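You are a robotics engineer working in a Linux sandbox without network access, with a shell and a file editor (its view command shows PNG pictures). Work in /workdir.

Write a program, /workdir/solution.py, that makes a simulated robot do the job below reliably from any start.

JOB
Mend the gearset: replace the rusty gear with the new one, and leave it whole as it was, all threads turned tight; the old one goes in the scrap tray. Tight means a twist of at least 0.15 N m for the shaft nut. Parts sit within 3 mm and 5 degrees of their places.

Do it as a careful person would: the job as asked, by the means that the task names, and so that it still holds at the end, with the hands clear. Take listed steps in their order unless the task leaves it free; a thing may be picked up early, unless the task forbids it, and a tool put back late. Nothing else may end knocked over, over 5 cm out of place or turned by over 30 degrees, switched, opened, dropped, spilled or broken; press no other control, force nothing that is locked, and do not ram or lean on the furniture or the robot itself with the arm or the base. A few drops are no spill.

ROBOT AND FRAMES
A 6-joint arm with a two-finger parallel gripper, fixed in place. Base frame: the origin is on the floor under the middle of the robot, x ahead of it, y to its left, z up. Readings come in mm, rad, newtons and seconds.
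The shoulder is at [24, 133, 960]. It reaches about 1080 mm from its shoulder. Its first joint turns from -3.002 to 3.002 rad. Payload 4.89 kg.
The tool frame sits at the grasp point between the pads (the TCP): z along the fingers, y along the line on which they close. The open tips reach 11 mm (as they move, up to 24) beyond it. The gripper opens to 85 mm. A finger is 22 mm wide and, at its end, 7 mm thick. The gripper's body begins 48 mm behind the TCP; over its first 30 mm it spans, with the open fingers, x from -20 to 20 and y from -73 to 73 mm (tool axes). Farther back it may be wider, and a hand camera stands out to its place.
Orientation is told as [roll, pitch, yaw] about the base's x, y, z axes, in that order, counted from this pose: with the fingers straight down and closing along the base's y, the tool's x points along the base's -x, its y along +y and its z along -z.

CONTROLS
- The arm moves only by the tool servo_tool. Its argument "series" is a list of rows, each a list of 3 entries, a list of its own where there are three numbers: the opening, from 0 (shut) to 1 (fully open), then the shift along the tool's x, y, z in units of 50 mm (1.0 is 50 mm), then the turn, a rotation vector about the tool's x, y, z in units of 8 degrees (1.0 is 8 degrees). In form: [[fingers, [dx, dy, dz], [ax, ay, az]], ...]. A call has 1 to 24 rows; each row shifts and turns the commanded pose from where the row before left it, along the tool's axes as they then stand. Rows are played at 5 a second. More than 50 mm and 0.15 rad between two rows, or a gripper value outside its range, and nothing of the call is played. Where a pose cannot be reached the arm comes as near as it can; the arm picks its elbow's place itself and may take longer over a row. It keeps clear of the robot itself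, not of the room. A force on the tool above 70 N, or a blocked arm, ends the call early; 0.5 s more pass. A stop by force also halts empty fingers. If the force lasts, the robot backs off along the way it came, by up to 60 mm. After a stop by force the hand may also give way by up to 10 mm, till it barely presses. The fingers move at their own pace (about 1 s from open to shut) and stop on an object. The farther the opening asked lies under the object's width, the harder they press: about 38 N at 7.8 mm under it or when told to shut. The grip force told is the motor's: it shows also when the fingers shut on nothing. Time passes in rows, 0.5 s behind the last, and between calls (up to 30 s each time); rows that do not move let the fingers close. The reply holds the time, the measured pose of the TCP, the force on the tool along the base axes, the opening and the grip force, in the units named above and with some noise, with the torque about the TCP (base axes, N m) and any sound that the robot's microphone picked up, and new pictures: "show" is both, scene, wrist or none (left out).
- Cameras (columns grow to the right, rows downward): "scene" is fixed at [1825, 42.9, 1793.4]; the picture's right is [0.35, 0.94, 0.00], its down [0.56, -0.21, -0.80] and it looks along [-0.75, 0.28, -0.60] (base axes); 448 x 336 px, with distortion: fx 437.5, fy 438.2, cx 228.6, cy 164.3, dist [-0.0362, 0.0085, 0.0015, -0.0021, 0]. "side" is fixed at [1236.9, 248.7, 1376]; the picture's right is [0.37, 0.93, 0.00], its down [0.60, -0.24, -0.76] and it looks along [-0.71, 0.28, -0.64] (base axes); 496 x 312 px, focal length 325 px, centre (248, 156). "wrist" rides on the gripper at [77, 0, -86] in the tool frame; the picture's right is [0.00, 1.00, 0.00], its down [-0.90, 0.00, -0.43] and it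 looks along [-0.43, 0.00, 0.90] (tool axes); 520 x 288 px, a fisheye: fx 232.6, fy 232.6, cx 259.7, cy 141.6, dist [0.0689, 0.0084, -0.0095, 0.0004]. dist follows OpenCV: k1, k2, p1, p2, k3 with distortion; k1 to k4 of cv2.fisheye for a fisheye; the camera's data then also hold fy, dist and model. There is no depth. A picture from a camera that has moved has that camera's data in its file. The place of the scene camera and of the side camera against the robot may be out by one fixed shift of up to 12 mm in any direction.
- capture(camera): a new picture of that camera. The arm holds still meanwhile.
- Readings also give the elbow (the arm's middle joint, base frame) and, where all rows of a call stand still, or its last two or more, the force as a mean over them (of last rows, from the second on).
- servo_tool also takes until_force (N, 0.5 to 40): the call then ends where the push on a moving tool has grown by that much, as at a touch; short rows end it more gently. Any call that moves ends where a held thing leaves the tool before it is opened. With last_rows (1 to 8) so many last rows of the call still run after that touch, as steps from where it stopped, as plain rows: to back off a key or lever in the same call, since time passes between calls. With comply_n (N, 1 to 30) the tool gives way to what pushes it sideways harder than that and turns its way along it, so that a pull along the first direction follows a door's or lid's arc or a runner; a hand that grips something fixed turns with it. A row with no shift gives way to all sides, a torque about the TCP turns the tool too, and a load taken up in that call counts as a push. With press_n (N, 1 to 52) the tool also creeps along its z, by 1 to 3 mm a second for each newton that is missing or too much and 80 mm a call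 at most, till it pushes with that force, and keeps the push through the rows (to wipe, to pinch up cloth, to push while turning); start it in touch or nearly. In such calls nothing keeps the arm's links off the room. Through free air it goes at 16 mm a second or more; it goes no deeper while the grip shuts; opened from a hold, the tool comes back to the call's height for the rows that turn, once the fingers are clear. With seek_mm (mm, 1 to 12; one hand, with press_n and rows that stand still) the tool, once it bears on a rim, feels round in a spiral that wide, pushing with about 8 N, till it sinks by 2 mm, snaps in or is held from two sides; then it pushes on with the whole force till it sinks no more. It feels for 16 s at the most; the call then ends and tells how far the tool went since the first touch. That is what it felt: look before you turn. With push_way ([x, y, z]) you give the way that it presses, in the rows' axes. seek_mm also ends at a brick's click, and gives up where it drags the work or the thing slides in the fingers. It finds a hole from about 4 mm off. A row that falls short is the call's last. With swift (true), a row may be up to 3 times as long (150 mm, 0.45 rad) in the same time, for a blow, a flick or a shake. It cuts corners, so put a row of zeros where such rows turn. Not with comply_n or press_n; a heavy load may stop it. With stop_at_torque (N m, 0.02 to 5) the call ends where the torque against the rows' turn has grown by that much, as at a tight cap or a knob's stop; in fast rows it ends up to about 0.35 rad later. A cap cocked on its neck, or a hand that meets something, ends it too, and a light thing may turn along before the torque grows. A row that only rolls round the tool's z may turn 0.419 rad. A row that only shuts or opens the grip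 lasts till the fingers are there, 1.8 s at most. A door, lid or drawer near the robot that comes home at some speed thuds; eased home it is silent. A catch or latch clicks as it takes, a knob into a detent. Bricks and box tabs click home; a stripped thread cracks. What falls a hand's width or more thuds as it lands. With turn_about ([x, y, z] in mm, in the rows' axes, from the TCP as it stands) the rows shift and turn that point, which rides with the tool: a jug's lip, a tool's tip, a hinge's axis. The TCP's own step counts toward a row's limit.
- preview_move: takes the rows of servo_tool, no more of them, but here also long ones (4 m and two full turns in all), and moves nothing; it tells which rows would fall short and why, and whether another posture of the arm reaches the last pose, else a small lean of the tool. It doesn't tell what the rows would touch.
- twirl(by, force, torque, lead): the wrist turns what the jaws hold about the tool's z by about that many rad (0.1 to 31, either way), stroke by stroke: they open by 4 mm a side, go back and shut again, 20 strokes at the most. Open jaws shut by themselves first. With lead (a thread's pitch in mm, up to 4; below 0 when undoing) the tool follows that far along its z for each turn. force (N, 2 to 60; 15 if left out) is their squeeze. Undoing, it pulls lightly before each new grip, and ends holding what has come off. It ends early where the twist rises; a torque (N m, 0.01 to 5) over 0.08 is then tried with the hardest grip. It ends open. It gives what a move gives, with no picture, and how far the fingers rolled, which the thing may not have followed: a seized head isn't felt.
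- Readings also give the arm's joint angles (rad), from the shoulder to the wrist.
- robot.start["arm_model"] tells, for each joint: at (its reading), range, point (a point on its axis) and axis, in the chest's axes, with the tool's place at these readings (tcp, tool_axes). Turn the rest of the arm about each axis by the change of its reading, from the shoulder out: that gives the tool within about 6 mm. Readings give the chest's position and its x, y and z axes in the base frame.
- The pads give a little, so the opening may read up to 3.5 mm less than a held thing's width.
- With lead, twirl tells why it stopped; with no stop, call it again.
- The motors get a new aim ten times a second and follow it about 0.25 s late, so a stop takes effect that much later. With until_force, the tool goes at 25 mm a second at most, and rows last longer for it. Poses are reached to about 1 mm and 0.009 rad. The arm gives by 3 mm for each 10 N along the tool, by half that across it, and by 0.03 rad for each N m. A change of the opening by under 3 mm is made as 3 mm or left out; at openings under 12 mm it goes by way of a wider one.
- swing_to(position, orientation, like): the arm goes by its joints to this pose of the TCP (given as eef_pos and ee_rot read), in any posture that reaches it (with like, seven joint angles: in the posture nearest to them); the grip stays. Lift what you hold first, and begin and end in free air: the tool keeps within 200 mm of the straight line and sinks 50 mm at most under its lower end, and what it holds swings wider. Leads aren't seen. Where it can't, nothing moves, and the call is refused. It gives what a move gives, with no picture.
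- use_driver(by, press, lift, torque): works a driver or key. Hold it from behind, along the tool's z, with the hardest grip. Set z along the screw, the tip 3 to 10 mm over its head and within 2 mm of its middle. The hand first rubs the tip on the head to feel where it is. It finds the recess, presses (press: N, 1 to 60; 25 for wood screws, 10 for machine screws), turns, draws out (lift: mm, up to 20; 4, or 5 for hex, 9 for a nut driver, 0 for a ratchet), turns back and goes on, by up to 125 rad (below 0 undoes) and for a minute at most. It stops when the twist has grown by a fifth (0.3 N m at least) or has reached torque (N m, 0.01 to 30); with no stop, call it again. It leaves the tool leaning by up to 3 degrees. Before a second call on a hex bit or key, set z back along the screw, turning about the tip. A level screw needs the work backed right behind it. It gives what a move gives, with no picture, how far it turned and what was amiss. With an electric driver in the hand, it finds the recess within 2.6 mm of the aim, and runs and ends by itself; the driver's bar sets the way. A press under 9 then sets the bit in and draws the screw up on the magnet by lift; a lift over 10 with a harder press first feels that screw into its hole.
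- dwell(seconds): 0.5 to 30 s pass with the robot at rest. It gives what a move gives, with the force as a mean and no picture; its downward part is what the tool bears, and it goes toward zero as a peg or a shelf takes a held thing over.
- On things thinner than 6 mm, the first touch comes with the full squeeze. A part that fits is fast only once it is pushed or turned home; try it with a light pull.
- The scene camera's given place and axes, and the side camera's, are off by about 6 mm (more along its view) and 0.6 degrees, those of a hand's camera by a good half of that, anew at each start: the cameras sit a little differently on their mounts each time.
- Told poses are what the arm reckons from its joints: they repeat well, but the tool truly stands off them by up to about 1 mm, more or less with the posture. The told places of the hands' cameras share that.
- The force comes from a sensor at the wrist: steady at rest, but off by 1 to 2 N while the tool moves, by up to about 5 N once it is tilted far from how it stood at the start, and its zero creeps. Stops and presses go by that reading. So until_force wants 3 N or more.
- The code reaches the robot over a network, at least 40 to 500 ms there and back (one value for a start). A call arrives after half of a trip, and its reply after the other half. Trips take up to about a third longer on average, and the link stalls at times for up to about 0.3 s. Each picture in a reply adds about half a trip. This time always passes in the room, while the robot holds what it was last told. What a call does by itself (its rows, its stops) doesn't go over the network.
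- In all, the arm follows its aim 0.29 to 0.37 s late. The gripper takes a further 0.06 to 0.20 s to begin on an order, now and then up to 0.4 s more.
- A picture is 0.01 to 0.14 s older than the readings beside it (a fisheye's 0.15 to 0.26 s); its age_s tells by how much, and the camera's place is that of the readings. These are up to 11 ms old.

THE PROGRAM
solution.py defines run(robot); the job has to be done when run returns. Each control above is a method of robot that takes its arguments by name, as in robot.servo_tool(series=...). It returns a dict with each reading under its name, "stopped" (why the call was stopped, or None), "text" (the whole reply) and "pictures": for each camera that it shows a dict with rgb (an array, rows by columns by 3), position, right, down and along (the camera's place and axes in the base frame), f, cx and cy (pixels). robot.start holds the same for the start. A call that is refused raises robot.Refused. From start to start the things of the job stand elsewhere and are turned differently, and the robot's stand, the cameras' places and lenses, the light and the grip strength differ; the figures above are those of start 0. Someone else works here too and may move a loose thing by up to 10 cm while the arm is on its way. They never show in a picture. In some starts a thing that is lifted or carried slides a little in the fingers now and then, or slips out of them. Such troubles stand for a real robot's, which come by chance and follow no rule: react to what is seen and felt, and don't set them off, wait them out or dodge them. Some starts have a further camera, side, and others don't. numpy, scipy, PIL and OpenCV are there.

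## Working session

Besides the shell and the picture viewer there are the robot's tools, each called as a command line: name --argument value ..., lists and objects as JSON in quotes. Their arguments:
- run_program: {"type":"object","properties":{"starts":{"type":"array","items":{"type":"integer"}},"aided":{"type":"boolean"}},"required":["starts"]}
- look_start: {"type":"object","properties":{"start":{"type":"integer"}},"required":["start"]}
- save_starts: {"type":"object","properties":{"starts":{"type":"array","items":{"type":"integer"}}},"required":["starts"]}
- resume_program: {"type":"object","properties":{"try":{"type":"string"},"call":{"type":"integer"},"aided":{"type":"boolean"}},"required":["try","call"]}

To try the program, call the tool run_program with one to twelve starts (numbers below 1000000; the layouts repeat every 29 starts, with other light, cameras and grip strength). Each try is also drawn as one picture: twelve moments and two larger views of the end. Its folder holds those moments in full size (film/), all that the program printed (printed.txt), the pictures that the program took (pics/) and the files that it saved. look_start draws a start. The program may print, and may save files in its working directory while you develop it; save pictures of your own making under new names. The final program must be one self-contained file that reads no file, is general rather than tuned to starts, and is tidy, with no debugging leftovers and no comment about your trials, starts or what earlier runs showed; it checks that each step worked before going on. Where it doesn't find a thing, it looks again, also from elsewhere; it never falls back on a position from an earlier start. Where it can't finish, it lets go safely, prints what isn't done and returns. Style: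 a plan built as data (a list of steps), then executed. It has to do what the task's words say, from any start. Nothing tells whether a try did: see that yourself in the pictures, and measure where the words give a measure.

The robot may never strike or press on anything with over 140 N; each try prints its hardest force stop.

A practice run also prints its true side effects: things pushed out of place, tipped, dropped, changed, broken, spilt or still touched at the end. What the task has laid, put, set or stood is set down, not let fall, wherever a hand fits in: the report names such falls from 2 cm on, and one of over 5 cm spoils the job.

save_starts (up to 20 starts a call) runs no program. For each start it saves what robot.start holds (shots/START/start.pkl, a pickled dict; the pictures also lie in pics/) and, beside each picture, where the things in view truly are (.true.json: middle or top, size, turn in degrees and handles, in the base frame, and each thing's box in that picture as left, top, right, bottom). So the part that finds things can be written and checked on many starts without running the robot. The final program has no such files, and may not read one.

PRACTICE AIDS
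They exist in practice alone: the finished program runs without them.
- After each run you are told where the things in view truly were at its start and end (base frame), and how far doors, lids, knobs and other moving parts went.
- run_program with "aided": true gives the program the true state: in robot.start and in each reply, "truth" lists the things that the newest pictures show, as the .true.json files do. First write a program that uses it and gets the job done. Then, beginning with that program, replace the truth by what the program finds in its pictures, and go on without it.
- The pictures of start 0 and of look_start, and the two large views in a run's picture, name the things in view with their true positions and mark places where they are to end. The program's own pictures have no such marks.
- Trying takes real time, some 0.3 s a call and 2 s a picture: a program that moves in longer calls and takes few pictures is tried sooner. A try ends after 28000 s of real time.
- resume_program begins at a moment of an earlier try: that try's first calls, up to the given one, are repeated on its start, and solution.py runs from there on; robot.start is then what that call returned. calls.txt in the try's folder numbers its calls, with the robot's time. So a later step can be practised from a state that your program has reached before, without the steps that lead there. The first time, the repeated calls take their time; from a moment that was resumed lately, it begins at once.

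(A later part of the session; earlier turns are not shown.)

run_program --starts '[30,31,32,33,34,35,36,37,38,39,40,41]' --aided true

```text
start 30: the program ran to its end; ended at 32 s after 11 calls; force stops 0; side effects: none; picture: runs/010_start30/film.png
truly, at the start (base frame, mm): small silver gear middle [515.0, 440.0, 753.0], turned 0.0 degrees; new gear middle [165.0, 347.0, 728.0], turned -66.0 degrees; brass synchro ring middle [465.0, 440.0, 767.0], turned 0.0 degrees; large black gear middle [515.0, 440.0, 781.0], turned 0.0 degrees; small black gear middle [465.0, 440.0, 781.0], turned 0.0 degrees; ball bearing middle [465.0, 440.0, 795.0], turned 0.0 degrees; ball bearing middle [515.0, 440.0, 795.0], turned 0.0 degrees; bridge plate middle [490.0, 440.0, 805.0], turned 0.0 degrees; shaft nut middle [465.0, 440.0, 816.0], turned 0.0 degrees; shaft nut middle [515.0, 440.0, 816.0], turned 0.0 degrees; rusty gear middle [465.0, 440.0, 753.0], turned 0.0 degrees; scrap top [731.0, 449.0, 724.0], turned -8.0 degrees; gearset leaflet middle [537.0, 701.0, 853.0], turned 17.0 degrees
truly, at the end (base frame, mm): small silver gear middle [515.0, 440.0, 753.0], turned 0.0 degrees; new gear middle [165.0, 347.0, 728.0], turned -66.0 degrees; brass synchro ring middle [465.0, 440.0, 767.0], turned 0.0 degrees; large black gear middle [515.0, 440.0, 781.0], turned 0.0 degrees; small black gear middle [465.0, 440.0, 781.0], turned 0.0 degrees; ball bearing middle [465.0, 440.0, 795.0], turned 0.0 degrees; ball bearing middle [515.0, 440.0, 795.0], turned 0.0 degrees; bridge plate middle [490.0, 440.0, 805.0], turned 0.0 degrees; shaft nut middle [465.0, 440.0, 816.0], turned 0.0 degrees; shaft nut middle [515.0, 440.0, 816.0], turned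 0.0 degrees; rusty gear middle [465.0, 440.0, 753.0], turned 0.0 degrees; scrap top [731.0, 449.0, 724.0], turned -8.0 degrees; scrap tray middle [731.0, 449.0, 735.0], turned -8.0 degrees; gearset leaflet middle [537.0, 701.0, 853.0], turned 17.0 degrees
go [353.3, 461.7, 1079.4] | t 0.9 [353.4, 461.7, 1079.5] [0.0, 0.0, 0.002] F [0.16, 0.0, 0.09] T [0.01, 0.06, -0.01] op 85.1 0.1 
go [490.0, 347.0, 1040.0] | t 4.7 [490.5, 346.8, 1040.6] [0.005, 0.0, 1.566] F [-0.02, 0.06, -0.48] T [0.0, -0.01, 0.0] op 85.1 0.1 
go [490.0, 487.0, 1040.0] | t 7.1 [490.0, 487.4, 1039.5] [0.0, -0.002, 1.573] F [0.01, -0.39, 0.13] T [0.09, -0.02, 0.0] op 85.1 0.0 
go [490.0, 472.0, 874.0] | t 9.6 [490.3, 472.5, 874.1] [0.0, -0.002, 1.574] F [0.28, -0.01, -0.46] T [0.01, 0.06, 0.01] op 85.1 0.0 
go [532.0, 440.0, 854.0] | t 13.5 [530.8, 439.0, 853.3] [0.002, 0.002, -0.002] F [0.32, 0.12, -0.23] T [-0.02, 0.05, 0.01] op 85.1 0.0 
go [487.0, 440.0, 874.0] | t 15.3 [487.6, 440.4, 874.3] [0.002, 0.002, -0.002] F [0.24, -0.4, -0.6] T [0.08, 0.07, 0.0] op 85.1 0.1 
go [490.0, 408.0, 874.0] | t 19.2 [490.1, 408.0, 874.3] [0.0, 0.004, -1.569] F [-0.02, 0.43, -0.14] T [-0.09, -0.01, 0.01] op 85.1 0.1 
go [490.0, 440.0, 914.0] | t 23.1 [490.4, 439.7, 913.3] [0.004, 0.0, -0.003] F [0.15, -0.19, -0.43] T [0.04, 0.03, -0.01] op 85.1 0.0 
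go [212.0, 347.0, 862.0] | t 26.1 [212.0, 348.4, 862.5] [0.004, 0.0, -0.005] F [-0.16, -0.48, -0.36] T [0.07, -0.01, 0.01] op 85.1 0.1 
go [490.0, 440.0, 914.0] | t 29.2 [490.5, 439.2, 914.1] [0.002, 0.0, -0.005] F [-0.07, -0.16, -0.4] T [0.03, -0.04, 0.0] op 85.1 0.1 
go [731.0, 449.0, 914.0] | t 31.8 [730.5, 448.1, 914.4] [0.004, 0.0, -0.005] F [-0.13, -0.09, -0.48] T [0.02, -0.09, 0.01] op 85.1 0.0

start 31: the program ran to its end; ended at 30 s after 11 calls; force stops 0; side effects: none; picture: runs/010_start31/film.png
truly, at the start (base frame, mm): small silver gear middle [711.0, 53.0, 753.0], turned -45.0 degrees; new gear middle [630.0, 264.0, 728.0], turned 122.0 degrees; brass synchro ring middle [675.0, 88.0, 767.0], turned -45.0 degrees; large black gear middle [711.0, 53.0, 781.0], turned -45.0 degrees; small black gear middle [675.0, 88.0, 781.0], turned -45.0 degrees; ball bearing middle [675.0, 88.0, 795.0], turned -45.0 degrees; ball bearing middle [711.0, 53.0, 795.0], turned -45.0 degrees; bridge plate middle [693.0, 71.0, 805.0], turned -45.0 degrees; shaft nut middle [675.0, 88.0, 816.0], turned -45.0 degrees; shaft nut middle [711.0, 53.0, 816.0], turned -45.0 degrees; rusty gear middle [675.0, 88.0, 753.0], turned -45.0 degrees; scrap top [852.0, -33.0, 724.0], turned -35.0 degrees
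truly, at the end (base frame, mm): small silver gear middle [711.0, 53.0, 753.0], turned -45.0 degrees; new gear middle [630.0, 264.0, 728.0], turned 122.0 degrees; brass synchro ring middle [675.0, 88.0, 767.0], turned -45.0 degrees; large black gear middle [711.0, 53.0, 781.0], turned -45.0 degrees; small black gear middle [675.0, 88.0, 781.0], turned -45.0 degrees; ball bearing middle [675.0, 88.0, 795.0], turned -45.0 degrees; ball bearing middle [711.0, 53.0, 795.0], turned -45.0 degrees; bridge plate middle [693.0, 71.0, 805.0], turned -45.0 degrees; shaft nut middle [675.0, 88.0, 816.0], turned -45.0 degrees; shaft nut middle [711.0, 53.0, 816.0], turned -45.0 degrees; rusty gear middle [675.0, 88.0, 753.0], turned -45.0 degrees; scrap top [852.0, -33.0, 724.0], turned -35.0 degrees; scrap tray middle [852.0, -33.0, 735.0], turned -35.0 degrees; gearset leaflet middle [930.0, 266.0, 853.0], turned -29.0 degrees
go [463.9, -228.5, 1087.8] | t 1.0 [464.0, -228.4, 1087.8] [-0.002, 0.002, -0.002] F [-0.02, -0.05, 0.0] T [0.02, 0.01, 0.01] op 85.1 0.1 
go [627.2, 5.2, 1040.0] | t 4.0 [626.9, 5.3, 1039.8] [-0.003, -0.002, 0.783] F [0.07, -0.17, -0.37] T [0.03, -0.01, 0.0] op 85.1 0.1 
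go [726.2, 104.2, 1040.0] | t 6.4 [725.9, 104.2, 1040.4] [-0.003, -0.002, 0.783] F [-0.14, -0.26, -0.12] T [0.05, -0.08, -0.02] op 85.1 0.1 
go [715.6, 93.6, 874.0] | t 8.9 [715.8, 93.6, 874.0] [0.0, 0.0, 0.784] F [0.16, 0.0, -0.1] T [0.02, 0.04, -0.01] op 85.1 0.0 
go [722.7, 41.3, 854.0] | t 12.8 [722.7, 41.5, 854.2] [0.0, 0.0, -0.784] F [0.1, -0.11, -0.18] T [0.0, 0.05, 0.0] op 85.1 0.1 
go [690.9, 73.1, 874.0] | t 14.8 [690.8, 73.4, 874.1] [0.0, 0.002, -0.784] F [0.15, -0.2, -0.3] T [0.01, 0.05, 0.0] op 85.1 0.0 
go [670.4, 48.4, 874.0] | t 18.7 [670.3, 48.2, 873.7] [0.002, 0.003, -2.353] F [0.23, -0.02, -0.36] T [0.02, 0.09, 0.0] op 85.1 0.1 
go [693.0, 71.0, 914.0] | t 22.6 [692.6, 71.3, 914.5] [0.004, 0.0, -0.787] F [0.02, -0.24, -0.86] T [0.01, 0.01, 0.0] op 85.1 0.1 
go [663.2, 230.8, 914.0] | t 24.9 [663.3, 230.8, 913.9] [0.004, 0.0, -0.787] F [-0.05, -0.22, -0.2] T [0.06, -0.03, 0.0] op 85.1 0.1 
go [693.0, 71.0, 914.0] | t 27.2 [693.1, 70.9, 913.6] [0.004, 0.0, -0.787] F [-0.02, -0.17, -0.19] T [0.0, -0.01, 0.0] op 85.1 0.0 
go [852.0, -33.0, 914.0] | t 29.6 [852.1, -33.1, 914.5] [0.004, 0.0, -0.787] F [0.18, -0.25, -0.47] T [0.02, 0.04, 0.01] op 85.1 0.0

start 32: the program ran to its end; ended at 28 s after 11 calls; force stops 0; side effects: none; picture: runs/010_start32/film.png
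truly, at the start (base frame, mm): small silver gear middle [415.0, 540.0, 753.0], turned 0.0 degrees; new gear middle [261.0, 569.0, 728.0], turned 163.0 degrees; brass synchro ring middle [365.0, 540.0, 767.0], turned 0.0 degrees; large black gear middle [415.0, 540.0, 781.0], turned 0.0 degrees; small black gear middle [365.0, 540.0, 781.0], turned 0.0 degrees; ball bearing middle [365.0, 540.0, 795.0], turned 0.0 degrees; ball bearing middle [415.0, 540.0, 795.0], turned 0.0 degrees; bridge plate middle [390.0, 540.0, 805.0], turned 0.0 degrees; shaft nut middle [365.0, 540.0, 816.0], turned 0.0 degrees; shaft nut middle [415.0, 540.0, 816.0], turned 0.0 degrees; rusty gear middle [365.0, 540.0, 753.0], turned 0.0 degrees; scrap top [610.0, 551.0, 724.0], turned 13.0 degrees
truly, at the end (base frame, mm): small silver gear middle [415.0, 540.0, 753.0], turned 0.0 degrees; new gear middle [261.0, 569.0, 728.0], turned 163.0 degrees; brass synchro ring middle [365.0, 540.0, 767.0], turned 0.0 degrees; large black gear middle [415.0, 540.0, 781.0], turned 0.0 degrees; small black gear middle [365.0, 540.0, 781.0], turned 0.0 degrees; ball bearing middle [365.0, 540.0, 795.0], turned 0.0 degrees; ball bearing middle [415.0, 540.0, 795.0], turned 0.0 degrees; bridge plate middle [390.0, 540.0, 805.0], turned 0.0 degrees; shaft nut middle [365.0, 540.0, 816.0], turned 0.0 degrees; shaft nut middle [415.0, 540.0, 816.0], turned 0.0 degrees; rusty gear middle [365.0, 540.0, 753.0], turned 0.0 degrees; scrap top [610.0, 551.0, 724.0], turned 13.0 degrees; scrap tray middle [610.0, 551.0, 735.0], turned 13.0 degrees; gearset leaflet middle [378.0, 796.0, 853.0], turned -10.0 degrees
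go [84.9, 529.1, 1102.5] | t 0.8 [85.0, 529.1, 1102.5] [0.0, 0.0, 0.0] F [0.03, 0.02, 0.03] T [0.02, 0.0, 0.0] op 85.1 0.1 
go [390.0, 447.0, 1040.0] | t 4.5 [389.9, 447.4, 1040.6] [-0.002, -0.002, 1.567] F [-0.42, 0.44, -0.07] T [-0.09, -0.08, 0.01] op 85.1 0.1 
go [390.0, 587.0, 1040.0] | t 6.6 [389.9, 587.2, 1040.1] [-0.002, -0.003, 1.567] F [-0.42, -0.44, -0.26] T [0.09, -0.08, 0.01] op 85.1 0.0 
go [390.0, 572.0, 874.0] | t 8.9 [390.0, 571.9, 874.3] [-0.002, -0.002, 1.567] F [0.23, -0.42, -0.29] T [0.08, 0.03, 0.0] op 85.1 0.0 
go [432.0, 540.0, 854.0] | t 12.5 [432.4, 540.0, 854.0] [0.0, -0.002, 0.0] F [-0.35, 0.22, -0.15] T [-0.04, -0.06, 0.0] op 85.1 0.1 
go [387.0, 540.0, 874.0] | t 14.2 [386.5, 539.3, 873.5] [0.0, -0.002, 0.0] F [0.32, 0.56, -0.56] T [-0.09, 0.06, -0.01] op 85.1 0.1 
go [390.0, 508.0, 874.0] | t 17.9 [390.1, 508.7, 874.2] [0.0, 0.0, -1.57] F [0.41, 0.11, 0.32] T [-0.06, 0.08, 0.0] op 85.1 0.1 
go [390.0, 540.0, 914.0] | t 21.6 [390.3, 539.0, 913.8] [0.003, -0.002, 0.0] F [0.27, -0.28, -0.39] T [0.07, 0.05, -0.01] op 85.1 0.1 
go [308.0, 569.0, 862.0] | t 23.4 [308.0, 569.9, 861.9] [0.0, 0.0, -0.002] F [0.2, 0.07, -0.35] T [-0.03, 0.06, 0.01] op 85.1 0.1 
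go [390.0, 540.0, 914.0] | t 25.3 [390.0, 539.5, 914.4] [0.0, 0.0, -0.002] F [0.13, 0.61, -0.21] T [-0.13, -0.02, 0.0] op 85.1 0.0 
go [610.0, 551.0, 914.0] | t 27.7 [610.0, 551.2, 913.8] [0.0, 0.0, -0.002] F [0.39, 0.22, 0.07] T [-0.03, 0.04, 0.01] op 85.1 0.0

start 33: the program ran to its end; ended at 33 s after 11 calls; force stops 0; side effects: none; picture: runs/010_start33/film.png
truly, at the start (base frame, mm): small silver gear middle [740.0, -215.0, 753.0], turned -90.0 degrees; new gear middle [766.0, 82.0, 728.0], turned 139.0 degrees; brass synchro ring middle [740.0, -165.0, 767.0], turned -90.0 degrees; large black gear middle [740.0, -215.0, 781.0], turned -90.0 degrees; small black gear middle [740.0, -165.0, 781.0], turned -90.0 degrees; ball bearing middle [740.0, -165.0, 795.0], turned -90.0 degrees; ball bearing middle [740.0, -215.0, 795.0], turned -90.0 degrees; bridge plate middle [740.0, -190.0, 805.0], turned -90.0 degrees; shaft nut middle [740.0, -165.0, 816.0], turned -90.0 degrees; shaft nut middle [740.0, -215.0, 816.0], turned -90.0 degrees; rusty gear middle [740.0, -165.0, 753.0], turned -90.0 degrees; scrap top [649.0, -438.0, 724.0], turned -97.0 degrees; scrap tray middle [649.0, -438.0, 735.0], turned -97.0 degrees
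truly, at the end (base frame, mm): small silver gear middle [740.0, -215.0, 753.0], turned -90.0 degrees; new gear middle [766.0, 82.0, 728.0], turned 139.0 degrees; brass synchro ring middle [740.0, -165.0, 767.0], turned -90.0 degrees; large black gear middle [740.0, -215.0, 781.0], turned -90.0 degrees; small black gear middle [740.0, -165.0, 781.0], turned -90.0 degrees; ball bearing middle [740.0, -165.0, 795.0], turned -90.0 degrees; ball bearing middle [740.0, -215.0, 795.0], turned -90.0 degrees; bridge plate middle [740.0, -190.0, 805.0], turned -90.0 degrees; shaft nut middle [740.0, -165.0, 816.0], turned -90.0 degrees; shaft nut middle [740.0, -215.0, 816.0], turned -90.0 degrees; rusty gear middle [740.0, -165.0, 753.0], turned -90.0 degrees; scrap top [649.0, -438.0, 724.0], turned -97.0 degrees; scrap tray middle [649.0, -438.0, 735.0], turned -97.0 degrees
go [354.5, -366.8, 1040.0] | t 1.6 [354.5, -366.7, 1039.9] [-0.002, 0.0, 0.002] F [0.2, -0.4, 0.1] T [0.05, 0.02, 0.0] op 85.1 0.0 
go [647.0, -190.0, 1040.0] | t 4.9 [646.8, -189.5, 1039.2] [-0.002, 0.0, 0.002] F [-0.05, -0.22, 0.5] T [0.02, -0.05, 0.0] op 85.1 0.1 
go [787.0, -190.0, 1040.0] | t 7.4 [787.0, -190.0, 1040.7] [-0.002, 0.0, 0.002] F [-0.14, 0.02, 0.29] T [-0.05, -0.05, -0.01] op 85.1 0.1 
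go [772.0, -190.0, 874.0] | t 10.1 [772.0, -190.2, 873.7] [-0.002, 0.0, 0.002] F [0.22, 0.05, 0.65] T [0.01, 0.03, 0.01] op 85.1 0.1 
go [740.0, -232.0, 854.0] | t 14.1 [740.7, -232.0, 854.7] [0.002, 0.002, -1.569] F [0.28, 0.23, 0.33] T [-0.01, 0.09, 0.0] op 85.1 0.1 
go [740.0, -187.0, 874.0] | t 16.1 [739.9, -186.8, 873.6] [0.002, 0.002, -1.569] F [0.03, -0.31, 0.15] T [0.04, -0.03, 0.0] op 85.1 0.1 
go [708.0, -190.0, 874.0] | t 20.1 [707.5, -189.4, 873.9] [0.0, 0.0, 3.14] F [0.37, -0.17, 0.37] T [0.01, 0.06, 0.01] op 85.1 0.1 
go [740.0, -190.0, 914.0] | t 24.1 [740.5, -190.4, 914.1] [0.002, -0.003, -1.569] F [-0.15, 0.03, 0.2] T [0.03, -0.04, -0.01] op 85.1 0.0 
go [766.0, 35.0, 862.0] | t 26.8 [766.0, 35.2, 861.9] [0.002, -0.003, -1.569] F [0.11, -0.09, 0.24] T [-0.03, 0.0, 0.0] op 85.1 0.0 
go [740.0, -190.0, 914.0] | t 29.6 [739.7, -190.3, 914.6] [0.002, -0.003, -1.569] F [-0.19, 0.25, 0.31] T [-0.02, -0.02, 0.0] op 85.1 0.0 
go [649.0, -438.0, 914.0] | t 32.5 [648.2, -437.6, 913.8] [0.002, -0.003, -1.569] F [0.26, 0.12, 0.28] T [-0.02, 0.05, 0.0] op 85.1 0.1

start 34: the program ran to its end; ended at 30 s after 11 calls; force stops 0; side effects: none; picture: runs/010_start34/film.png
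truly, at the start (base frame, mm): small silver gear middle [565.0, 640.0, 753.0], turned 0.0 degrees; new gear middle [311.0, 708.0, 728.0], turned 40.0 degrees; brass synchro ring middle [515.0, 640.0, 767.0], turned 0.0 degrees; large black gear middle [565.0, 640.0, 781.0], turned 0.0 degrees; small black gear middle [515.0, 640.0, 781.0], turned 0.0 degrees; ball bearing middle [515.0, 640.0, 795.0], turned 0.0 degrees; ball bearing middle [565.0, 640.0, 795.0], turned 0.0 degrees; bridge plate middle [540.0, 640.0, 805.0], turned 0.0 degrees; shaft nut middle [515.0, 640.0, 816.0], turned 0.0 degrees; shaft nut middle [565.0, 640.0, 816.0], turned 0.0 degrees; rusty gear middle [515.0, 640.0, 753.0], turned 0.0 degrees; scrap top [746.0, 617.0, 724.0], turned -32.0 degrees
truly, at the end (base frame, mm): small silver gear middle [565.0, 640.0, 753.0], turned 0.0 degrees; new gear middle [311.0, 708.0, 728.0], turned 40.0 degrees; brass synchro ring middle [515.0, 640.0, 767.0], turned 0.0 degrees; large black gear middle [565.0, 640.0, 781.0], turned 0.0 degrees; small black gear middle [515.0, 640.0, 781.0], turned 0.0 degrees; ball bearing middle [515.0, 640.0, 795.0], turned 0.0 degrees; ball bearing middle [565.0, 640.0, 795.0], turned 0.0 degrees; bridge plate middle [540.0, 640.0, 805.0], turned 0.0 degrees; shaft nut middle [515.0, 640.0, 816.0], turned 0.0 degrees; shaft nut middle [565.0, 640.0, 816.0], turned 0.0 degrees; rusty gear middle [515.0, 640.0, 753.0], turned 0.0 degrees; scrap top [746.0, 617.0, 724.0], turned -32.0 degrees; scrap tray middle [746.0, 617.0, 735.0], turned -32.0 degrees; gearset leaflet middle [523.0, 908.0, 853.0], turned 9.0 degrees
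go [133.2, 551.3, 1040.0] | t 1.1 [133.2, 551.2, 1040.6] [0.0, 0.0, 0.0] F [0.0, 0.2, -0.6] T [-0.02, 0.01, -0.01] op 85.3 0.0 
go [540.0, 547.0, 1040.0] | t 4.9 [540.3, 547.9, 1039.9] [0.002, -0.002, 1.571] F [-0.05, 0.17, -0.43] T [-0.03, -0.05, 0.0] op 85.3 0.0 
go [540.0, 687.0, 1040.0] | t 7.2 [539.4, 686.6, 1040.0] [0.002, -0.002, 1.571] F [-0.09, -0.19, -0.11] T [0.04, -0.05, -0.01] op 85.3 0.0 
go [540.0, 672.0, 874.0] | t 9.6 [540.4, 672.5, 874.1] [0.002, -0.002, 1.571] F [0.1, -0.46, -0.26] T [0.15, -0.03, 0.01] op 85.3 0.1 
go [582.0, 640.0, 854.0] | t 13.4 [581.7, 638.9, 853.9] [0.003, 0.0, 0.003] F [0.15, -0.09, -0.35] T [-0.01, 0.04, 0.0] op 85.3 0.0 
go [537.0, 640.0, 874.0] | t 15.2 [537.2, 641.0, 873.9] [0.003, 0.0, 0.005] F [0.29, 0.1, -0.32] T [0.04, 0.07, 0.0] op 85.3 0.0 
go [540.0, 608.0, 874.0] | t 19.0 [540.1, 608.0, 873.3] [0.002, 0.0, -1.569] F [-0.34, 0.03, -0.8] T [0.01, -0.03, -0.01] op 85.3 0.2 
go [540.0, 640.0, 914.0] | t 22.9 [539.3, 639.5, 913.4] [0.004, -0.002, 0.002] F [0.37, 0.28, -0.74] T [-0.04, 0.02, -0.02] op 85.3 0.1 
go [358.0, 708.0, 914.0] | t 25.2 [358.4, 707.7, 914.6] [0.004, -0.002, 0.002] F [0.18, 0.07, -0.6] T [-0.04, 0.04, 0.0] op 85.3 0.2 
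go [540.0, 640.0, 914.0] | t 27.6 [540.5, 639.8, 913.6] [0.004, -0.002, 0.002] F [0.21, 0.11, -0.64] T [-0.06, 0.0, 0.0] op 85.3 0.0 
go [746.0, 617.0, 914.0] | t 29.9 [718.1, 619.6, 914.0] [0.004, -0.002, 0.002] F [-0.5, -0.1, -0.2] T [0.0, -0.08, -0.01] op 85.3 0.1 
    >> ['out of reach, approached as far as the arm can: row 6 (row 6: joint 3 at its end (1 is at the shoulder); short by 23.0 mm and 0.0 rad)']

start 35: the program ran to its end; ended at 32 s after 11 calls; force stops 0; side effects: none; picture: runs/010_start35/film.png
truly, at the start (base frame, mm): small silver gear middle [565.0, 540.0, 753.0], turned 0.0 degrees; new gear middle [308.0, 589.0, 728.0], turned -92.0 degrees; brass synchro ring middle [515.0, 540.0, 767.0], turned 0.0 degrees; large black gear middle [565.0, 540.0, 781.0], turned 0.0 degrees; small black gear middle [515.0, 540.0, 781.0], turned 0.0 degrees; ball bearing middle [515.0, 540.0, 795.0], turned 0.0 degrees; ball bearing middle [565.0, 540.0, 795.0], turned 0.0 degrees; bridge plate middle [540.0, 540.0, 805.0], turned 0.0 degrees; shaft nut middle [515.0, 540.0, 816.0], turned 0.0 degrees; shaft nut middle [565.0, 540.0, 816.0], turned 0.0 degrees; rusty gear middle [515.0, 540.0, 753.0], turned 0.0 degrees; scrap top [808.0, 433.0, 724.0], turned -17.0 degrees
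truly, at the end (base frame, mm): small silver gear middle [565.0, 540.0, 753.0], turned 0.0 degrees; new gear middle [308.0, 589.0, 728.0], turned -92.0 degrees; brass synchro ring middle [515.0, 540.0, 767.0], turned 0.0 degrees; large black gear middle [565.0, 540.0, 781.0], turned 0.0 degrees; small black gear middle [515.0, 540.0, 781.0], turned 0.0 degrees; ball bearing middle [515.0, 540.0, 795.0], turned 0.0 degrees; ball bearing middle [565.0, 540.0, 795.0], turned 0.0 degrees; bridge plate middle [540.0, 540.0, 805.0], turned 0.0 degrees; shaft nut middle [515.0, 540.0, 816.0], turned 0.0 degrees; shaft nut middle [565.0, 540.0, 816.0], turned 0.0 degrees; rusty gear middle [515.0, 540.0, 753.0], turned 0.0 degrees; scrap top [808.0, 433.0, 724.0], turned -17.0 degrees; scrap tray middle [808.0, 433.0, 735.0], turned -17.0 degrees; gearset leaflet middle [562.0, 736.0, 853.0], turned 0.0 degrees
go [518.9, 128.1, 1109.2] | t 1.6 [518.9, 127.9, 1109.1] [0.0, 0.0, 0.0] F [-0.01, -0.03, -0.02] T [-0.01, -0.01, -0.01] op 85.1 0.1 
go [540.0, 447.0, 1040.0] | t 5.4 [540.2, 446.8, 1039.6] [0.002, 0.0, 1.569] F [-0.83, -0.7, 0.03] T [0.11, -0.12, 0.01] op 85.1 0.1 
go [540.0, 587.0, 1040.0] | t 7.8 [539.9, 587.1, 1040.5] [0.002, 0.0, 1.569] F [-0.69, -0.33, 0.2] T [0.09, -0.11, 0.01] op 85.1 0.1 
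go [540.0, 572.0, 874.0] | t 10.2 [540.4, 572.0, 873.7] [0.002, 0.0, 1.569] F [-0.68, 0.33, 0.08] T [-0.05, -0.07, 0.02] op 85.1 0.0 
go [582.0, 540.0, 854.0] | t 14.1 [581.9, 540.6, 854.2] [0.003, 0.002, 0.002] F [-1.22, 0.12, 0.1] T [-0.04, -0.12, 0.0] op 85.1 0.1 
go [537.0, 540.0, 874.0] | t 16.0 [536.8, 539.8, 873.9] [0.003, 0.002, 0.002] F [-0.34, -0.64, -0.24] T [0.14, 0.0, 0.01] op 85.1 0.1 
go [540.0, 508.0, 874.0] | t 19.9 [539.5, 507.7, 874.1] [0.004, 0.004, -1.567] F [-0.47, 0.47, 0.45] T [-0.06, -0.07, 0.0] op 85.1 0.1 
go [540.0, 540.0, 914.0] | t 23.7 [540.1, 539.4, 914.3] [0.005, 0.002, 0.0] F [-1.04, -0.45, 0.04] T [0.06, -0.17, -0.01] op 85.1 0.0 
go [355.0, 589.0, 862.0] | t 26.1 [354.7, 589.4, 862.1] [0.005, 0.002, 0.0] F [-0.85, -0.33, -0.32] T [0.09, -0.09, 0.01] op 85.1 0.0 
go [540.0, 540.0, 914.0] | t 28.6 [540.2, 540.0, 914.4] [0.0, -0.002, 0.0] F [-0.81, -0.01, -0.42] T [0.02, -0.12, 0.02] op 85.1 0.0 
go [808.0, 433.0, 914.0] | t 31.6 [807.3, 432.8, 913.9] [0.0, -0.002, 0.0] F [-1.21, -0.05, 0.2] T [0.02, -0.19, 0.01] op 85.1 0.0

start 36: the program ran to its end; ended at 31 s after 11 calls; force stops 0; side effects: none; picture: runs/010_start36/film.png
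truly, at the start (base frame, mm): small silver gear middle [565.0, 490.0, 753.0], turned 0.0 degrees; new gear middle [316.0, 636.0, 728.0], turned -170.0 degrees; brass synchro ring middle [515.0, 490.0, 767.0], turned 0.0 degrees; large black gear middle [565.0, 490.0, 781.0], turned 0.0 degrees; small black gear middle [515.0, 490.0, 781.0], turned 0.0 degrees; ball bearing middle [515.0, 490.0, 795.0], turned 0.0 degrees; ball bearing middle [565.0, 490.0, 795.0], turned 0.0 degrees; bridge plate middle [540.0, 490.0, 805.0], turned 0.0 degrees; shaft nut middle [515.0, 490.0, 816.0], turned 0.0 degrees; shaft nut middle [565.0, 490.0, 816.0], turned 0.0 degrees; rusty gear middle [515.0, 490.0, 753.0], turned 0.0 degrees; scrap top [813.0, 417.0, 724.0], turned 8.0 degrees
truly, at the end (base frame, mm): small silver gear middle [565.0, 490.0, 753.0], turned 0.0 degrees; new gear middle [316.0, 636.0, 728.0], turned -170.0 degrees; large black gear middle [565.0, 490.0, 781.0], turned 0.0 degrees; small black gear middle [515.0, 490.0, 781.0], turned 0.0 degrees; ball bearing middle [515.0, 490.0, 795.0], turned 0.0 degrees; ball bearing middle [565.0, 490.0, 795.0], turned 0.0 degrees; bridge plate middle [540.0, 490.0, 805.0], turned 0.0 degrees; shaft nut middle [515.0, 490.0, 816.0], turned 0.0 degrees; shaft nut middle [565.0, 490.0, 816.0], turned 0.0 degrees; rusty gear middle [515.0, 490.0, 753.0], turned 0.0 degrees; scrap top [813.0, 417.0, 724.0], turned 8.0 degrees; scrap tray middle [813.0, 417.0, 735.0], turned 8.0 degrees; gearset leaflet middle [627.0, 770.0, 853.0], turned 9.0 degrees
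go [522.7, 202.4, 1040.0] | t 0.9 [522.8, 202.6, 1039.9] [0.0, -0.002, 0.0] F [0.3, -0.2, 1.0] T [0.04, 0.05, 0.01] op 85.1 0.2 
go [540.0, 397.0, 1040.0] | t 4.7 [539.9, 396.7, 1040.0] [0.002, -0.003, 1.567] F [0.26, -0.25, 0.44] T [0.06, 0.02, 0.0] op 85.1 0.1 
go [540.0, 537.0, 1040.0] | t 7.0 [540.4, 537.1, 1039.9] [0.002, -0.003, 1.567] F [-0.1, 0.72, 0.92] T [-0.03, 0.01, 0.0] op 85.1 0.0 
go [540.0, 522.0, 874.0] | t 9.4 [540.1, 522.3, 874.2] [0.002, -0.003, 1.567] F [0.37, 0.43, 0.7] T [-0.1, 0.06, 0.02] op 85.1 0.1 
go [582.0, 490.0, 854.0] | t 13.3 [582.0, 489.5, 853.1] [0.0, 0.002, 0.003] F [-0.67, 0.81, 0.2] T [-0.15, -0.09, 0.02] op 85.1 0.2 
go [537.0, 490.0, 874.0] | t 15.1 [536.6, 490.3, 874.0] [0.0, 0.002, 0.003] F [0.53, 0.14, 0.56] T [-0.03, 0.09, 0.01] op 85.1 0.0 
go [540.0, 458.0, 874.0] | t 18.9 [539.6, 457.9, 874.1] [0.0, 0.002, -1.571] F [0.44, 0.35, 0.88] T [-0.07, 0.03, 0.01] op 85.1 0.0 
go [540.0, 490.0, 914.0] | t 22.8 [540.0, 489.9, 914.1] [0.002, 0.0, -0.002] F [0.33, 0.64, 0.72] T [-0.1, 0.03, 0.0] op 85.1 0.1 
go [363.0, 636.0, 914.0] | t 25.3 [363.3, 635.9, 914.9] [0.002, 0.0, -0.002] F [0.21, 0.7, 0.17] T [-0.09, 0.09, 0.01] op 85.1 0.0 
go [540.0, 490.0, 914.0] | t 28.0 [539.6, 489.8, 914.2] [0.002, 0.0, -0.002] F [-0.32, 0.49, 0.63] T [-0.13, -0.11, 0.01] op 85.1 0.0 
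go [813.0, 417.0, 914.0] | t 30.8 [813.0, 416.8, 913.8] [0.002, 0.0, -0.002] F [0.15, 0.19, 0.82] T [-0.05, 0.01, 0.01] op 85.1 0.1

start 37: the program ran to its end; ended at 31 s after 11 calls; force stops 0; side effects: none; picture: runs/010_start37/film.png
truly, at the start (base frame, mm): small silver gear middle [640.0, -18.0, 753.0], turned -45.0 degrees; new gear middle [401.0, 106.0, 728.0], turned 50.0 degrees; brass synchro ring middle [605.0, 18.0, 767.0], turned -45.0 degrees; large black gear middle [640.0, -18.0, 781.0], turned -45.0 degrees; small black gear middle [605.0, 18.0, 781.0], turned -45.0 degrees; ball bearing middle [605.0, 18.0, 795.0], turned -45.0 degrees; ball bearing middle [640.0, -18.0, 795.0], turned -45.0 degrees; bridge plate middle [622.0, 0.0, 805.0], turned -45.0 degrees; shaft nut middle [605.0, 18.0, 816.0], turned -45.0 degrees; shaft nut middle [640.0, -18.0, 816.0], turned -45.0 degrees; rusty gear middle [605.0, 18.0, 753.0], turned -45.0 degrees; scrap top [717.0, -228.0, 724.0], turned -66.0 degrees
truly, at the end (base frame, mm): small silver gear middle [640.0, -18.0, 753.0], turned -45.0 degrees; new gear middle [401.0, 106.0, 728.0], turned 50.0 degrees; brass synchro ring middle [605.0, 18.0, 767.0], turned -45.0 degrees; large black gear middle [640.0, -18.0, 781.0], turned -45.0 degrees; small black gear middle [605.0, 18.0, 781.0], turned -45.0 degrees; ball bearing middle [605.0, 18.0, 795.0], turned -45.0 degrees; ball bearing middle [640.0, -18.0, 795.0], turned -45.0 degrees; bridge plate middle [622.0, 0.0, 805.0], turned -45.0 degrees; shaft nut middle [605.0, 18.0, 816.0], turned -45.0 degrees; shaft nut middle [640.0, -18.0, 816.0], turned -45.0 degrees; rusty gear middle [605.0, 18.0, 753.0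], turned -45.0 degrees; scrap top [717.0, -228.0, 724.0], turned -66.0 degrees; scrap tray middle [717.0, -228.0, 735.0], turned -66.0 degrees; gearset leaflet middle [806.0, 202.0, 853.0], turned -35.0 degrees
go [414.7, -459.7, 1046.2] | t 1.5 [414.7, -459.7, 1046.2] [0.0, 0.0, 0.0] F [0.01, 0.02, -0.03] T [0.01, 0.0, 0.01] op 85.2 0.0 
go [556.2, -65.8, 1040.0] | t 5.0 [556.1, -65.4, 1039.3] [0.003, 0.003, 0.784] F [-0.18, -0.34, -0.12] T [0.05, -0.08, 0.02] op 85.2 0.1 
go [655.2, 33.2, 1040.0] | t 7.3 [655.4, 33.1, 1039.9] [0.0, 0.0, 0.784] F [-0.34, -0.19, -0.34] T [0.07, -0.09, 0.02] op 85.2 0.1 
go [644.6, 22.6, 874.0] | t 9.7 [644.7, 22.3, 873.8] [0.0, 0.0, 0.784] F [0.4, 0.09, 0.16] T [0.03, 0.07, 0.02] op 85.2 0.0 
go [651.7, -29.7, 854.0] | t 13.5 [652.2, -29.3, 854.3] [0.002, 0.0, -0.784] F [-0.21, 0.19, -0.06] T [-0.03, -0.02, 0.01] op 85.2 0.1 
go [619.9, 2.1, 874.0] | t 15.3 [619.7, 1.6, 873.9] [0.002, 0.0, -0.784] F [0.2, -0.83, -0.25] T [0.16, 0.02, 0.01] op 85.2 0.1 
go [599.4, -22.6, 874.0] | t 19.1 [599.5, -22.2, 874.1] [0.0, 0.002, -2.358] F [0.11, 0.05, 0.26] T [-0.02, 0.01, 0.0] op 85.2 0.0 
go [622.0, 0.0, 914.0] | t 22.9 [621.5, 0.1, 914.7] [0.002, -0.002, -0.782] F [-0.41, -0.39, -0.42] T [0.01, -0.09, 0.0] op 85.2 0.0 
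go [434.2, 72.8, 862.0] | t 25.4 [434.4, 72.4, 861.8] [0.002, -0.002, -0.782] F [0.35, -0.18, -0.42] T [0.03, 0.09, 0.01] op 85.2 0.0 
go [622.0, 0.0, 914.0] | t 28.1 [622.2, -0.1, 913.6] [0.002, -0.002, -0.782] F [-0.52, 0.18, -0.25] T [-0.04, -0.01, 0.01] op 85.2 0.0 
go [717.0, -228.0, 914.0] | t 30.8 [717.1, -227.8, 914.6] [0.002, -0.002, -0.782] F [-0.22, 0.22, -0.01] T [-0.09, 0.0, 0.01] op 85.2 0.1

start 38: the program ran to its end; ended at 32 s after 11 calls; force stops 0; side effects: none; picture: runs/010_start38/film.png
truly, at the start (base frame, mm): small silver gear middle [465.0, 490.0, 753.0], turned 0.0 degrees; new gear middle [224.0, 399.0, 728.0], turned 136.0 degrees; brass synchro ring middle [415.0, 490.0, 767.0], turned 0.0 degrees; large black gear middle [465.0, 490.0, 781.0], turned 0.0 degrees; small black gear middle [415.0, 490.0, 781.0], turned 0.0 degrees; ball bearing middle [415.0, 490.0, 795.0], turned 0.0 degrees; ball bearing middle [465.0, 490.0, 795.0], turned 0.0 degrees; bridge plate middle [440.0, 490.0, 805.0], turned 0.0 degrees; shaft nut middle [415.0, 490.0, 816.0], turned 0.0 degrees; shaft nut middle [465.0, 490.0, 816.0], turned 0.0 degrees; rusty gear middle [415.0, 490.0, 753.0], turned 0.0 degrees; scrap top [607.0, 398.0, 724.0], turned 30.0 degrees; gearset leaflet middle [433.0, 712.0, 853.0], turned -6.0 degrees; scrap tray middle [607.0, 398.0, 735.0], turned 30.0 degrees
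truly, at the end (base frame, mm): small silver gear middle [465.0, 490.0, 753.0], turned 0.0 degrees; new gear middle [224.0, 399.0, 728.0], turned 136.0 degrees; brass synchro ring middle [415.0, 490.0, 767.0], turned 0.0 degrees; large black gear middle [465.0, 490.0, 781.0], turned 0.0 degrees; small black gear middle [415.0, 490.0, 781.0], turned 0.0 degrees; ball bearing middle [415.0, 490.0, 795.0], turned 0.0 degrees; ball bearing middle [465.0, 490.0, 795.0], turned 0.0 degrees; bridge plate middle [440.0, 490.0, 805.0], turned 0.0 degrees; shaft nut middle [415.0, 490.0, 816.0], turned 0.0 degrees; shaft nut middle [465.0, 490.0, 816.0], turned 0.0 degrees; rusty gear middle [415.0, 490.0, 753.0], turned 0.0 degrees; scrap top [607.0, 398.0, 724.0], turned 30.0 degrees; scrap tray middle [607.0, 398.0, 735.0], turned 30.0 degrees; gearset leaflet middle [433.0, 712.0, 853.0], turned -6.0 degrees
go [329.9, 526.5, 1040.0] | t 1.2 [329.9, 526.7, 1039.6] [0.002, 0.0, 0.0] F [-0.4, 0.4, -0.7] T [-0.06, -0.08, -0.02] op 85.1 0.1 
go [440.0, 397.0, 1040.0] | t 5.1 [439.7, 397.0, 1039.8] [0.002, -0.002, 1.569] F [-0.79, 0.05, -0.22] T [-0.04, -0.16, -0.01] op 85.1 0.1 
go [440.0, 537.0, 1040.0] | t 7.7 [440.5, 537.0, 1039.4] [0.002, -0.002, 1.569] F [-0.53, 0.19, -0.41] T [-0.02, -0.05, 0.0] op 85.1 0.1 
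go [440.0, 522.0, 874.0] | t 10.3 [439.5, 522.2, 874.0] [0.002, -0.002, 1.569] F [-0.2, 0.14, -0.05] T [-0.05, -0.07, 0.01] op 85.1 0.1 
go [482.0, 490.0, 854.0] | t 14.4 [482.3, 489.6, 854.7] [0.004, 0.0, 0.0] F [-0.2, 0.16, -0.19] T [-0.02, -0.01, 0.0] op 85.1 0.0 
go [437.0, 490.0, 874.0] | t 16.4 [437.1, 490.2, 874.1] [0.004, 0.0, 0.0] F [-0.44, 0.7, 0.06] T [-0.11, -0.06, -0.01] op 85.1 0.1 
go [440.0, 458.0, 874.0] | t 20.4 [439.9, 458.6, 874.2] [-0.003, 0.0, -1.569] F [-0.37, -0.04, 0.17] T [0.01, -0.06, 0.0] op 85.1 0.1 
go [440.0, 490.0, 914.0] | t 24.5 [440.3, 489.4, 914.8] [0.0, -0.002, -0.004] F [-0.7, 0.37, -0.83] T [-0.03, -0.11, -0.02] op 85.1 0.1 
go [271.0, 399.0, 862.0] | t 27.0 [270.4, 399.2, 862.2] [0.0, -0.002, -0.004] F [-0.73, 0.66, -0.2] T [-0.14, -0.07, -0.01] op 85.1 0.1 
go [440.0, 490.0, 914.0] | t 29.6 [439.8, 490.1, 913.8] [-0.002, -0.002, -0.004] F [-0.19, -0.09, -0.32] T [0.06, -0.06, 0.0] op 85.1 0.0 
go [607.0, 398.0, 914.0] | t 32.1 [607.0, 397.9, 914.1] [0.0, -0.002, -0.004] F [-0.44, 0.65, -0.12] T [-0.17, -0.1, 0.0] op 85.1 0.0

start 39: the program ran to its end; ended at 33 s after 11 calls; force stops 0; side effects: none; picture: runs/010_start39/film.png
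truly, at the start (base frame, mm): small silver gear middle [515.0, 490.0, 753.0], turned 0.0 degrees; new gear middle [284.0, 628.0, 728.0], turned -16.0 degrees; brass synchro ring middle [465.0, 490.0, 767.0], turned 0.0 degrees; large black gear middle [515.0, 490.0, 781.0], turned 0.0 degrees; small black gear middle [465.0, 490.0, 781.0], turned 0.0 degrees; ball bearing middle [465.0, 490.0, 795.0], turned 0.0 degrees; ball bearing middle [515.0, 490.0, 795.0], turned 0.0 degrees; bridge plate middle [490.0, 490.0, 805.0], turned 0.0 degrees; shaft nut middle [465.0, 490.0, 816.0], turned 0.0 degrees; shaft nut middle [515.0, 490.0, 816.0], turned 0.0 degrees; rusty gear middle [465.0, 490.0, 753.0], turned 0.0 degrees; scrap top [766.0, 403.0, 724.0], turned -7.0 degrees
truly, at the end (base frame, mm): small silver gear middle [515.0, 490.0, 753.0], turned 0.0 degrees; new gear middle [284.0, 628.0, 728.0], turned -16.0 degrees; large black gear middle [515.0, 490.0, 781.0], turned 0.0 degrees; small black gear middle [465.0, 490.0, 781.0], turned 0.0 degrees; ball bearing middle [465.0, 490.0, 795.0], turned 0.0 degrees; ball bearing middle [515.0, 490.0, 795.0], turned 0.0 degrees; bridge plate middle [490.0, 490.0, 805.0], turned 0.0 degrees; shaft nut middle [465.0, 490.0, 816.0], turned 0.0 degrees; shaft nut middle [515.0, 490.0, 816.0], turned 0.0 degrees; rusty gear middle [465.0, 490.0, 753.0], turned 0.0 degrees; scrap top [766.0, 403.0, 724.0], turned -7.0 degrees; scrap tray middle [766.0, 403.0, 735.0], turned -7.0 degrees; gearset leaflet middle [609.0, 707.0, 853.0], turned 12.0 degrees
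go [406.0, 276.5, 1076.2] | t 1.0 [405.9, 276.5, 1076.3] [0.0, 0.002, 0.0] F [-0.01, 0.02, -0.06] T [-0.02, 0.01, 0.0] op 85.2 0.1 
go [490.0, 397.0, 1040.0] | t 5.0 [489.6, 396.9, 1040.7] [0.001, 0.002, 1.567] F [0.04, -0.15, 0.02] T [0.04, 0.02, 0.01] op 85.2 0.0 
go [490.0, 537.0, 1040.0] | t 7.5 [490.0, 537.3, 1039.3] [0.001, 0.002, 1.567] F [-0.03, 0.12, 0.2] T [0.04, -0.01, 0.01] op 85.2 0.1 
go [490.0, 522.0, 874.0] | t 10.2 [490.6, 521.9, 873.8] [0.001, 0.002, 1.567] F [0.07, 0.31, 0.46] T [-0.06, 0.02, 0.02] op 85.2 0.1 
go [532.0, 490.0, 854.0] | t 14.2 [531.8, 489.5, 854.6] [-0.004, 0.002, 0.002] F [-0.04, 0.36, -0.03] T [-0.06, 0.0, 0.01] op 85.2 0.0 
go [487.0, 490.0, 874.0] | t 16.3 [487.1, 490.4, 873.9] [0.0, -0.002, 0.002] F [-0.06, 0.14, -0.05] T [0.01, 0.01, -0.01] op 85.2 0.1 
go [490.0, 458.0, 874.0] | t 20.4 [489.8, 457.5, 873.9] [-0.002, -0.002, -1.569] F [0.09, 0.18, 0.02] T [-0.06, 0.02, 0.01] op 85.2 0.1 
go [490.0, 490.0, 914.0] | t 24.4 [490.1, 490.3, 914.5] [0.0, -0.002, 0.002] F [0.24, -0.17, -0.15] T [0.03, 0.04, 0.01] op 85.2 0.1 
go [331.0, 628.0, 914.0] | t 27.2 [330.8, 628.3, 913.4] [0.0, -0.002, 0.0] F [-0.03, 0.24, 0.28] T [-0.01, 0.0, 0.02] op 85.2 0.0 
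go [490.0, 490.0, 914.0] | t 30.0 [490.2, 489.3, 914.3] [0.0, -0.002, 0.0] F [-0.21, 0.17, 0.11] T [-0.05, -0.02, 0.01] op 85.2 0.1 
go [766.0, 403.0, 914.0] | t 33.2 [765.7, 404.2, 914.4] [0.0, -0.002, 0.0] F [0.05, 0.37, -0.04] T [-0.07, -0.01, 0.01] op 85.2 0.0

start 40: the program ran to its end; ended at 32 s after 11 calls; force stops 0; side effects: none; picture: runs/010_start40/film.png
truly, at the start (base frame, mm): small silver gear middle [18.0, 781.0, 753.0], turned 45.0 degrees; new gear middle [4.0, 563.0, 728.0], turned -67.0 degrees; brass synchro ring middle [-18.0, 746.0, 767.0], turned 45.0 degrees; large black gear middle [18.0, 781.0, 781.0], turned 45.0 degrees; small black gear middle [-18.0, 746.0, 781.0], turned 45.0 degrees; ball bearing middle [-18.0, 746.0, 795.0], turned 45.0 degrees; ball bearing middle [18.0, 781.0, 795.0], turned 45.0 degrees; bridge plate middle [0.0, 764.0, 805.0], turned 45.0 degrees; shaft nut middle [-18.0, 746.0, 816.0], turned 45.0 degrees; shaft nut middle [18.0, 781.0, 816.0], turned 45.0 degrees; rusty gear middle [-18.0, 746.0, 753.0], turned 45.0 degrees; scrap top [61.0, 970.0, 724.0], turned 29.0 degrees
truly, at the end (base frame, mm): small silver gear middle [18.0, 781.0, 753.0], turned 45.0 degrees; new gear middle [4.0, 563.0, 728.0], turned -67.0 degrees; brass synchro ring middle [-18.0, 746.0, 767.0], turned 45.0 degrees; large black gear middle [18.0, 781.0, 781.0], turned 45.0 degrees; small black gear middle [-18.0, 746.0, 781.0], turned 45.0 degrees; ball bearing middle [-18.0, 746.0, 795.0], turned 45.0 degrees; ball bearing middle [18.0, 781.0, 795.0], turned 45.0 degrees; bridge plate middle [0.0, 764.0, 805.0], turned 45.0 degrees; shaft nut middle [-18.0, 746.0, 816.0], turned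 45.0 degrees; shaft nut middle [18.0, 781.0, 816.0], turned 45.0 degrees; rusty gear middle [-18.0, 746.0, 753.0], turned 45.0 degrees; scrap top [61.0, 970.0, 724.0], turned 29.0 degrees; scrap tray middle [61.0, 970.0, 735.0], turned 29.0 degrees; gearset leaflet middle [-125.0, 1086.0, 853.0], turned 42.0 degrees
go [218.0, 384.2, 1076.9] | t 1.6 [218.1, 384.2, 1077.0] [0.0, 0.002, 0.0] F [0.01, 0.01, 0.0] T [0.01, 0.0, 0.0] op 85.2 0.1 
go [65.8, 698.2, 1040.0] | t 6.5 [66.0, 697.8, 1040.3] [0.002, 0.005, 2.355] F [0.3, -0.28, -0.06] T [0.08, 0.03, -0.02] op 85.2 0.0 
go [-33.2, 797.2, 1040.0] | t 8.8 [-33.4, 797.0, 1039.5] [0.002, 0.005, 2.353] F [-0.12, 0.77, 0.43] T [-0.11, -0.01, 0.0] op 85.2 0.0 
go [-22.6, 786.6, 874.0] | t 11.4 [-22.2, 786.7, 873.9] [0.002, 0.005, 2.353] F [0.19, 0.57, 0.35] T [-0.06, 0.0, 0.0] op 85.2 0.0 
go [29.7, 793.7, 854.0] | t 15.3 [29.9, 793.6, 854.9] [-0.002, 0.002, 0.785] F [-0.57, 0.15, 0.21] T [-0.01, -0.14, -0.01] op 85.2 0.0 
go [-2.1, 761.9, 874.0] | t 17.1 [-2.2, 761.9, 874.3] [-0.002, 0.002, 0.785] F [0.65, 0.07, -0.14] T [-0.02, 0.14, 0.01] op 85.2 0.1 
go [22.6, 741.4, 874.0] | t 21.0 [22.4, 741.9, 874.1] [-0.003, 0.002, -0.782] F [-0.2, 0.33, -0.27] T [-0.04, 0.01, 0.0] op 85.2 0.0 
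go [0.0, 764.0, 914.0] | t 24.9 [0.3, 763.7, 914.2] [0.0, 0.002, 0.783] F [-0.13, 0.23, -0.27] T [-0.06, -0.05, -0.01] op 85.2 0.1 
go [37.2, 596.2, 862.0] | t 27.3 [37.9, 596.5, 862.3] [0.0, 0.002, 0.783] F [-0.07, 0.33, 0.02] T [-0.07, -0.03, 0.01] op 85.2 0.0 
go [0.0, 764.0, 914.0] | t 29.8 [-0.5, 763.9, 913.6] [0.0, 0.002, 0.783] F [0.04, 0.24, 0.39] T [0.0, 0.05, -0.01] op 85.2 0.0 
go [61.0, 970.0, 914.0] | t 31.6 [41.8, 903.4, 913.0] [0.002, 0.0, 0.783] F [0.3, -0.3, 0.0] T [0.03, 0.04, 0.01] op 85.2 0.1 
    >> ['out of reach, approached as far as the arm can: row 5 (row 5: joint 3 at its end (1 is at the shoulder); short by 30.0 mm and 0.0 rad)']

start 41: the program ran to its end; ended at 36 s after 11 calls; force stops 0; side effects: none; picture: runs/010_start41/film.png
truly, at the start (base frame, mm): small silver gear middle [590.0, -465.0, 753.0], turned -90.0 degrees; new gear middle [733.0, -272.0, 728.0], turned 70.0 degrees; brass synchro ring middle [590.0, -415.0, 767.0], turned -90.0 degrees; large black gear middle [590.0, -465.0, 781.0], turned -90.0 degrees; small black gear middle [590.0, -415.0, 781.0], turned -90.0 degrees; ball bearing middle [590.0, -415.0, 795.0], turned -90.0 degrees; ball bearing middle [590.0, -465.0, 795.0], turned -90.0 degrees; bridge plate middle [590.0, -440.0, 805.0], turned -90.0 degrees; shaft nut middle [590.0, -415.0, 816.0], turned -90.0 degrees; shaft nut middle [590.0, -465.0, 816.0], turned -90.0 degrees; rusty gear middle [590.0, -415.0, 753.0], turned -90.0 degrees; scrap top [539.0, -670.0, 724.0], turned -113.0 degrees
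truly, at the end (base frame, mm): small silver gear middle [590.0, -465.0, 753.0], turned -90.0 degrees; new gear middle [733.0, -272.0, 728.0], turned 70.0 degrees; brass synchro ring middle [590.0, -415.0, 767.0], turned -90.0 degrees; large black gear middle [590.0, -465.0, 781.0], turned -90.0 degrees; small black gear middle [590.0, -415.0, 781.0], turned -90.0 degrees; ball bearing middle [590.0, -415.0, 795.0], turned -90.0 degrees; ball bearing middle [590.0, -465.0, 795.0], turned -90.0 degrees; bridge plate middle [590.0, -440.0, 805.0], turned -90.0 degrees; shaft nut middle [590.0, -415.0, 816.0], turned -90.0 degrees; shaft nut middle [590.0, -465.0, 816.0], turned -90.0 degrees; rusty gear middle [590.0, -415.0, 753.0], turned -90.0 degrees; scrap top [539.0, -670.0, 724.0], turned -113.0 degrees; scrap tray middle [539.0, -670.0, 735.0], turned -113.0 degrees; gearset leaflet middle [877.0, -551.0, 853.0], turned -88.0 degrees
go [72.2, -471.3, 1040.0] | t 1.3 [72.2, -471.2, 1040.0] [-0.002, 0.0, 0.0] F [-1.5, 0.0, 0.0] T [-0.02, -0.2, 0.0] op 85.2 0.0 
go [497.0, -440.0, 1040.0] | t 5.3 [497.8, -440.1, 1040.4] [0.0, 0.0, 0.0] F [-0.86, 0.22, 0.58] T [-0.05, -0.12, -0.01] op 85.2 0.2 
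go [637.0, -440.0, 1040.0] | t 8.3 [637.0, -440.4, 1039.6] [0.0, 0.0, 0.0] F [-0.97, -0.06, 0.17] T [-0.02, -0.17, 0.01] op 85.2 0.0 
go [622.0, -440.0, 874.0] | t 11.3 [622.4, -439.7, 874.6] [-0.002, 0.0, 0.0] F [-1.2, 0.01, 0.15] T [-0.03, -0.17, 0.02] op 85.2 0.0 
go [590.0, -482.0, 854.0] | t 15.7 [589.4, -481.6, 853.9] [0.0, 0.002, -1.567] F [-0.89, 0.26, 0.37] T [-0.02, -0.12, 0.02] op 85.2 0.1 
go [590.0, -437.0, 874.0] | t 18.1 [589.8, -437.3, 873.8] [0.0, 0.002, -1.567] F [-1.04, -0.23, -0.04] T [0.01, -0.18, 0.01] op 85.2 0.0 
go [558.0, -440.0, 874.0] | t 22.5 [558.4, -440.2, 873.7] [0.001, 0.003, -3.14] F [-0.39, 0.4, 0.04] T [-0.03, -0.02, 0.02] op 85.2 0.0 
go [590.0, -440.0, 914.0] | t 26.8 [589.4, -440.6, 914.3] [0.003, 0.002, -1.576] F [-0.73, -0.63, -0.39] T [0.08, -0.12, 0.0] op 85.2 0.1 
go [733.0, -319.0, 914.0] | t 29.6 [732.8, -318.8, 913.8] [0.0, 0.002, -1.567] F [-0.24, -0.07, -0.3] T [0.04, -0.05, 0.0] op 85.2 0.1 
go [590.0, -440.0, 914.0] | t 32.7 [590.3, -439.9, 914.0] [0.0, 0.002, -1.567] F [-0.58, 0.29, 0.98] T [-0.01, -0.05, 0.01] op 85.2 0.0 
go [539.0, -670.0, 914.0] | t 35.6 [538.6, -669.7, 913.9] [0.0, 0.002, -1.567] F [-0.8, 0.14, 0.39] T [-0.09, -0.08, 0.02] op 85.2 0.1
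```

```bash
cd /workdir; ls runs
```

```text
003_start0
004_start0
005_start0
006_start0
007_start0
008_start0
009_start0
010_start30
010_start31
010_start32
010_start33
010_start34
010_start35
010_start36
010_start37
010_start38
010_start39
010_start40
010_start41
```

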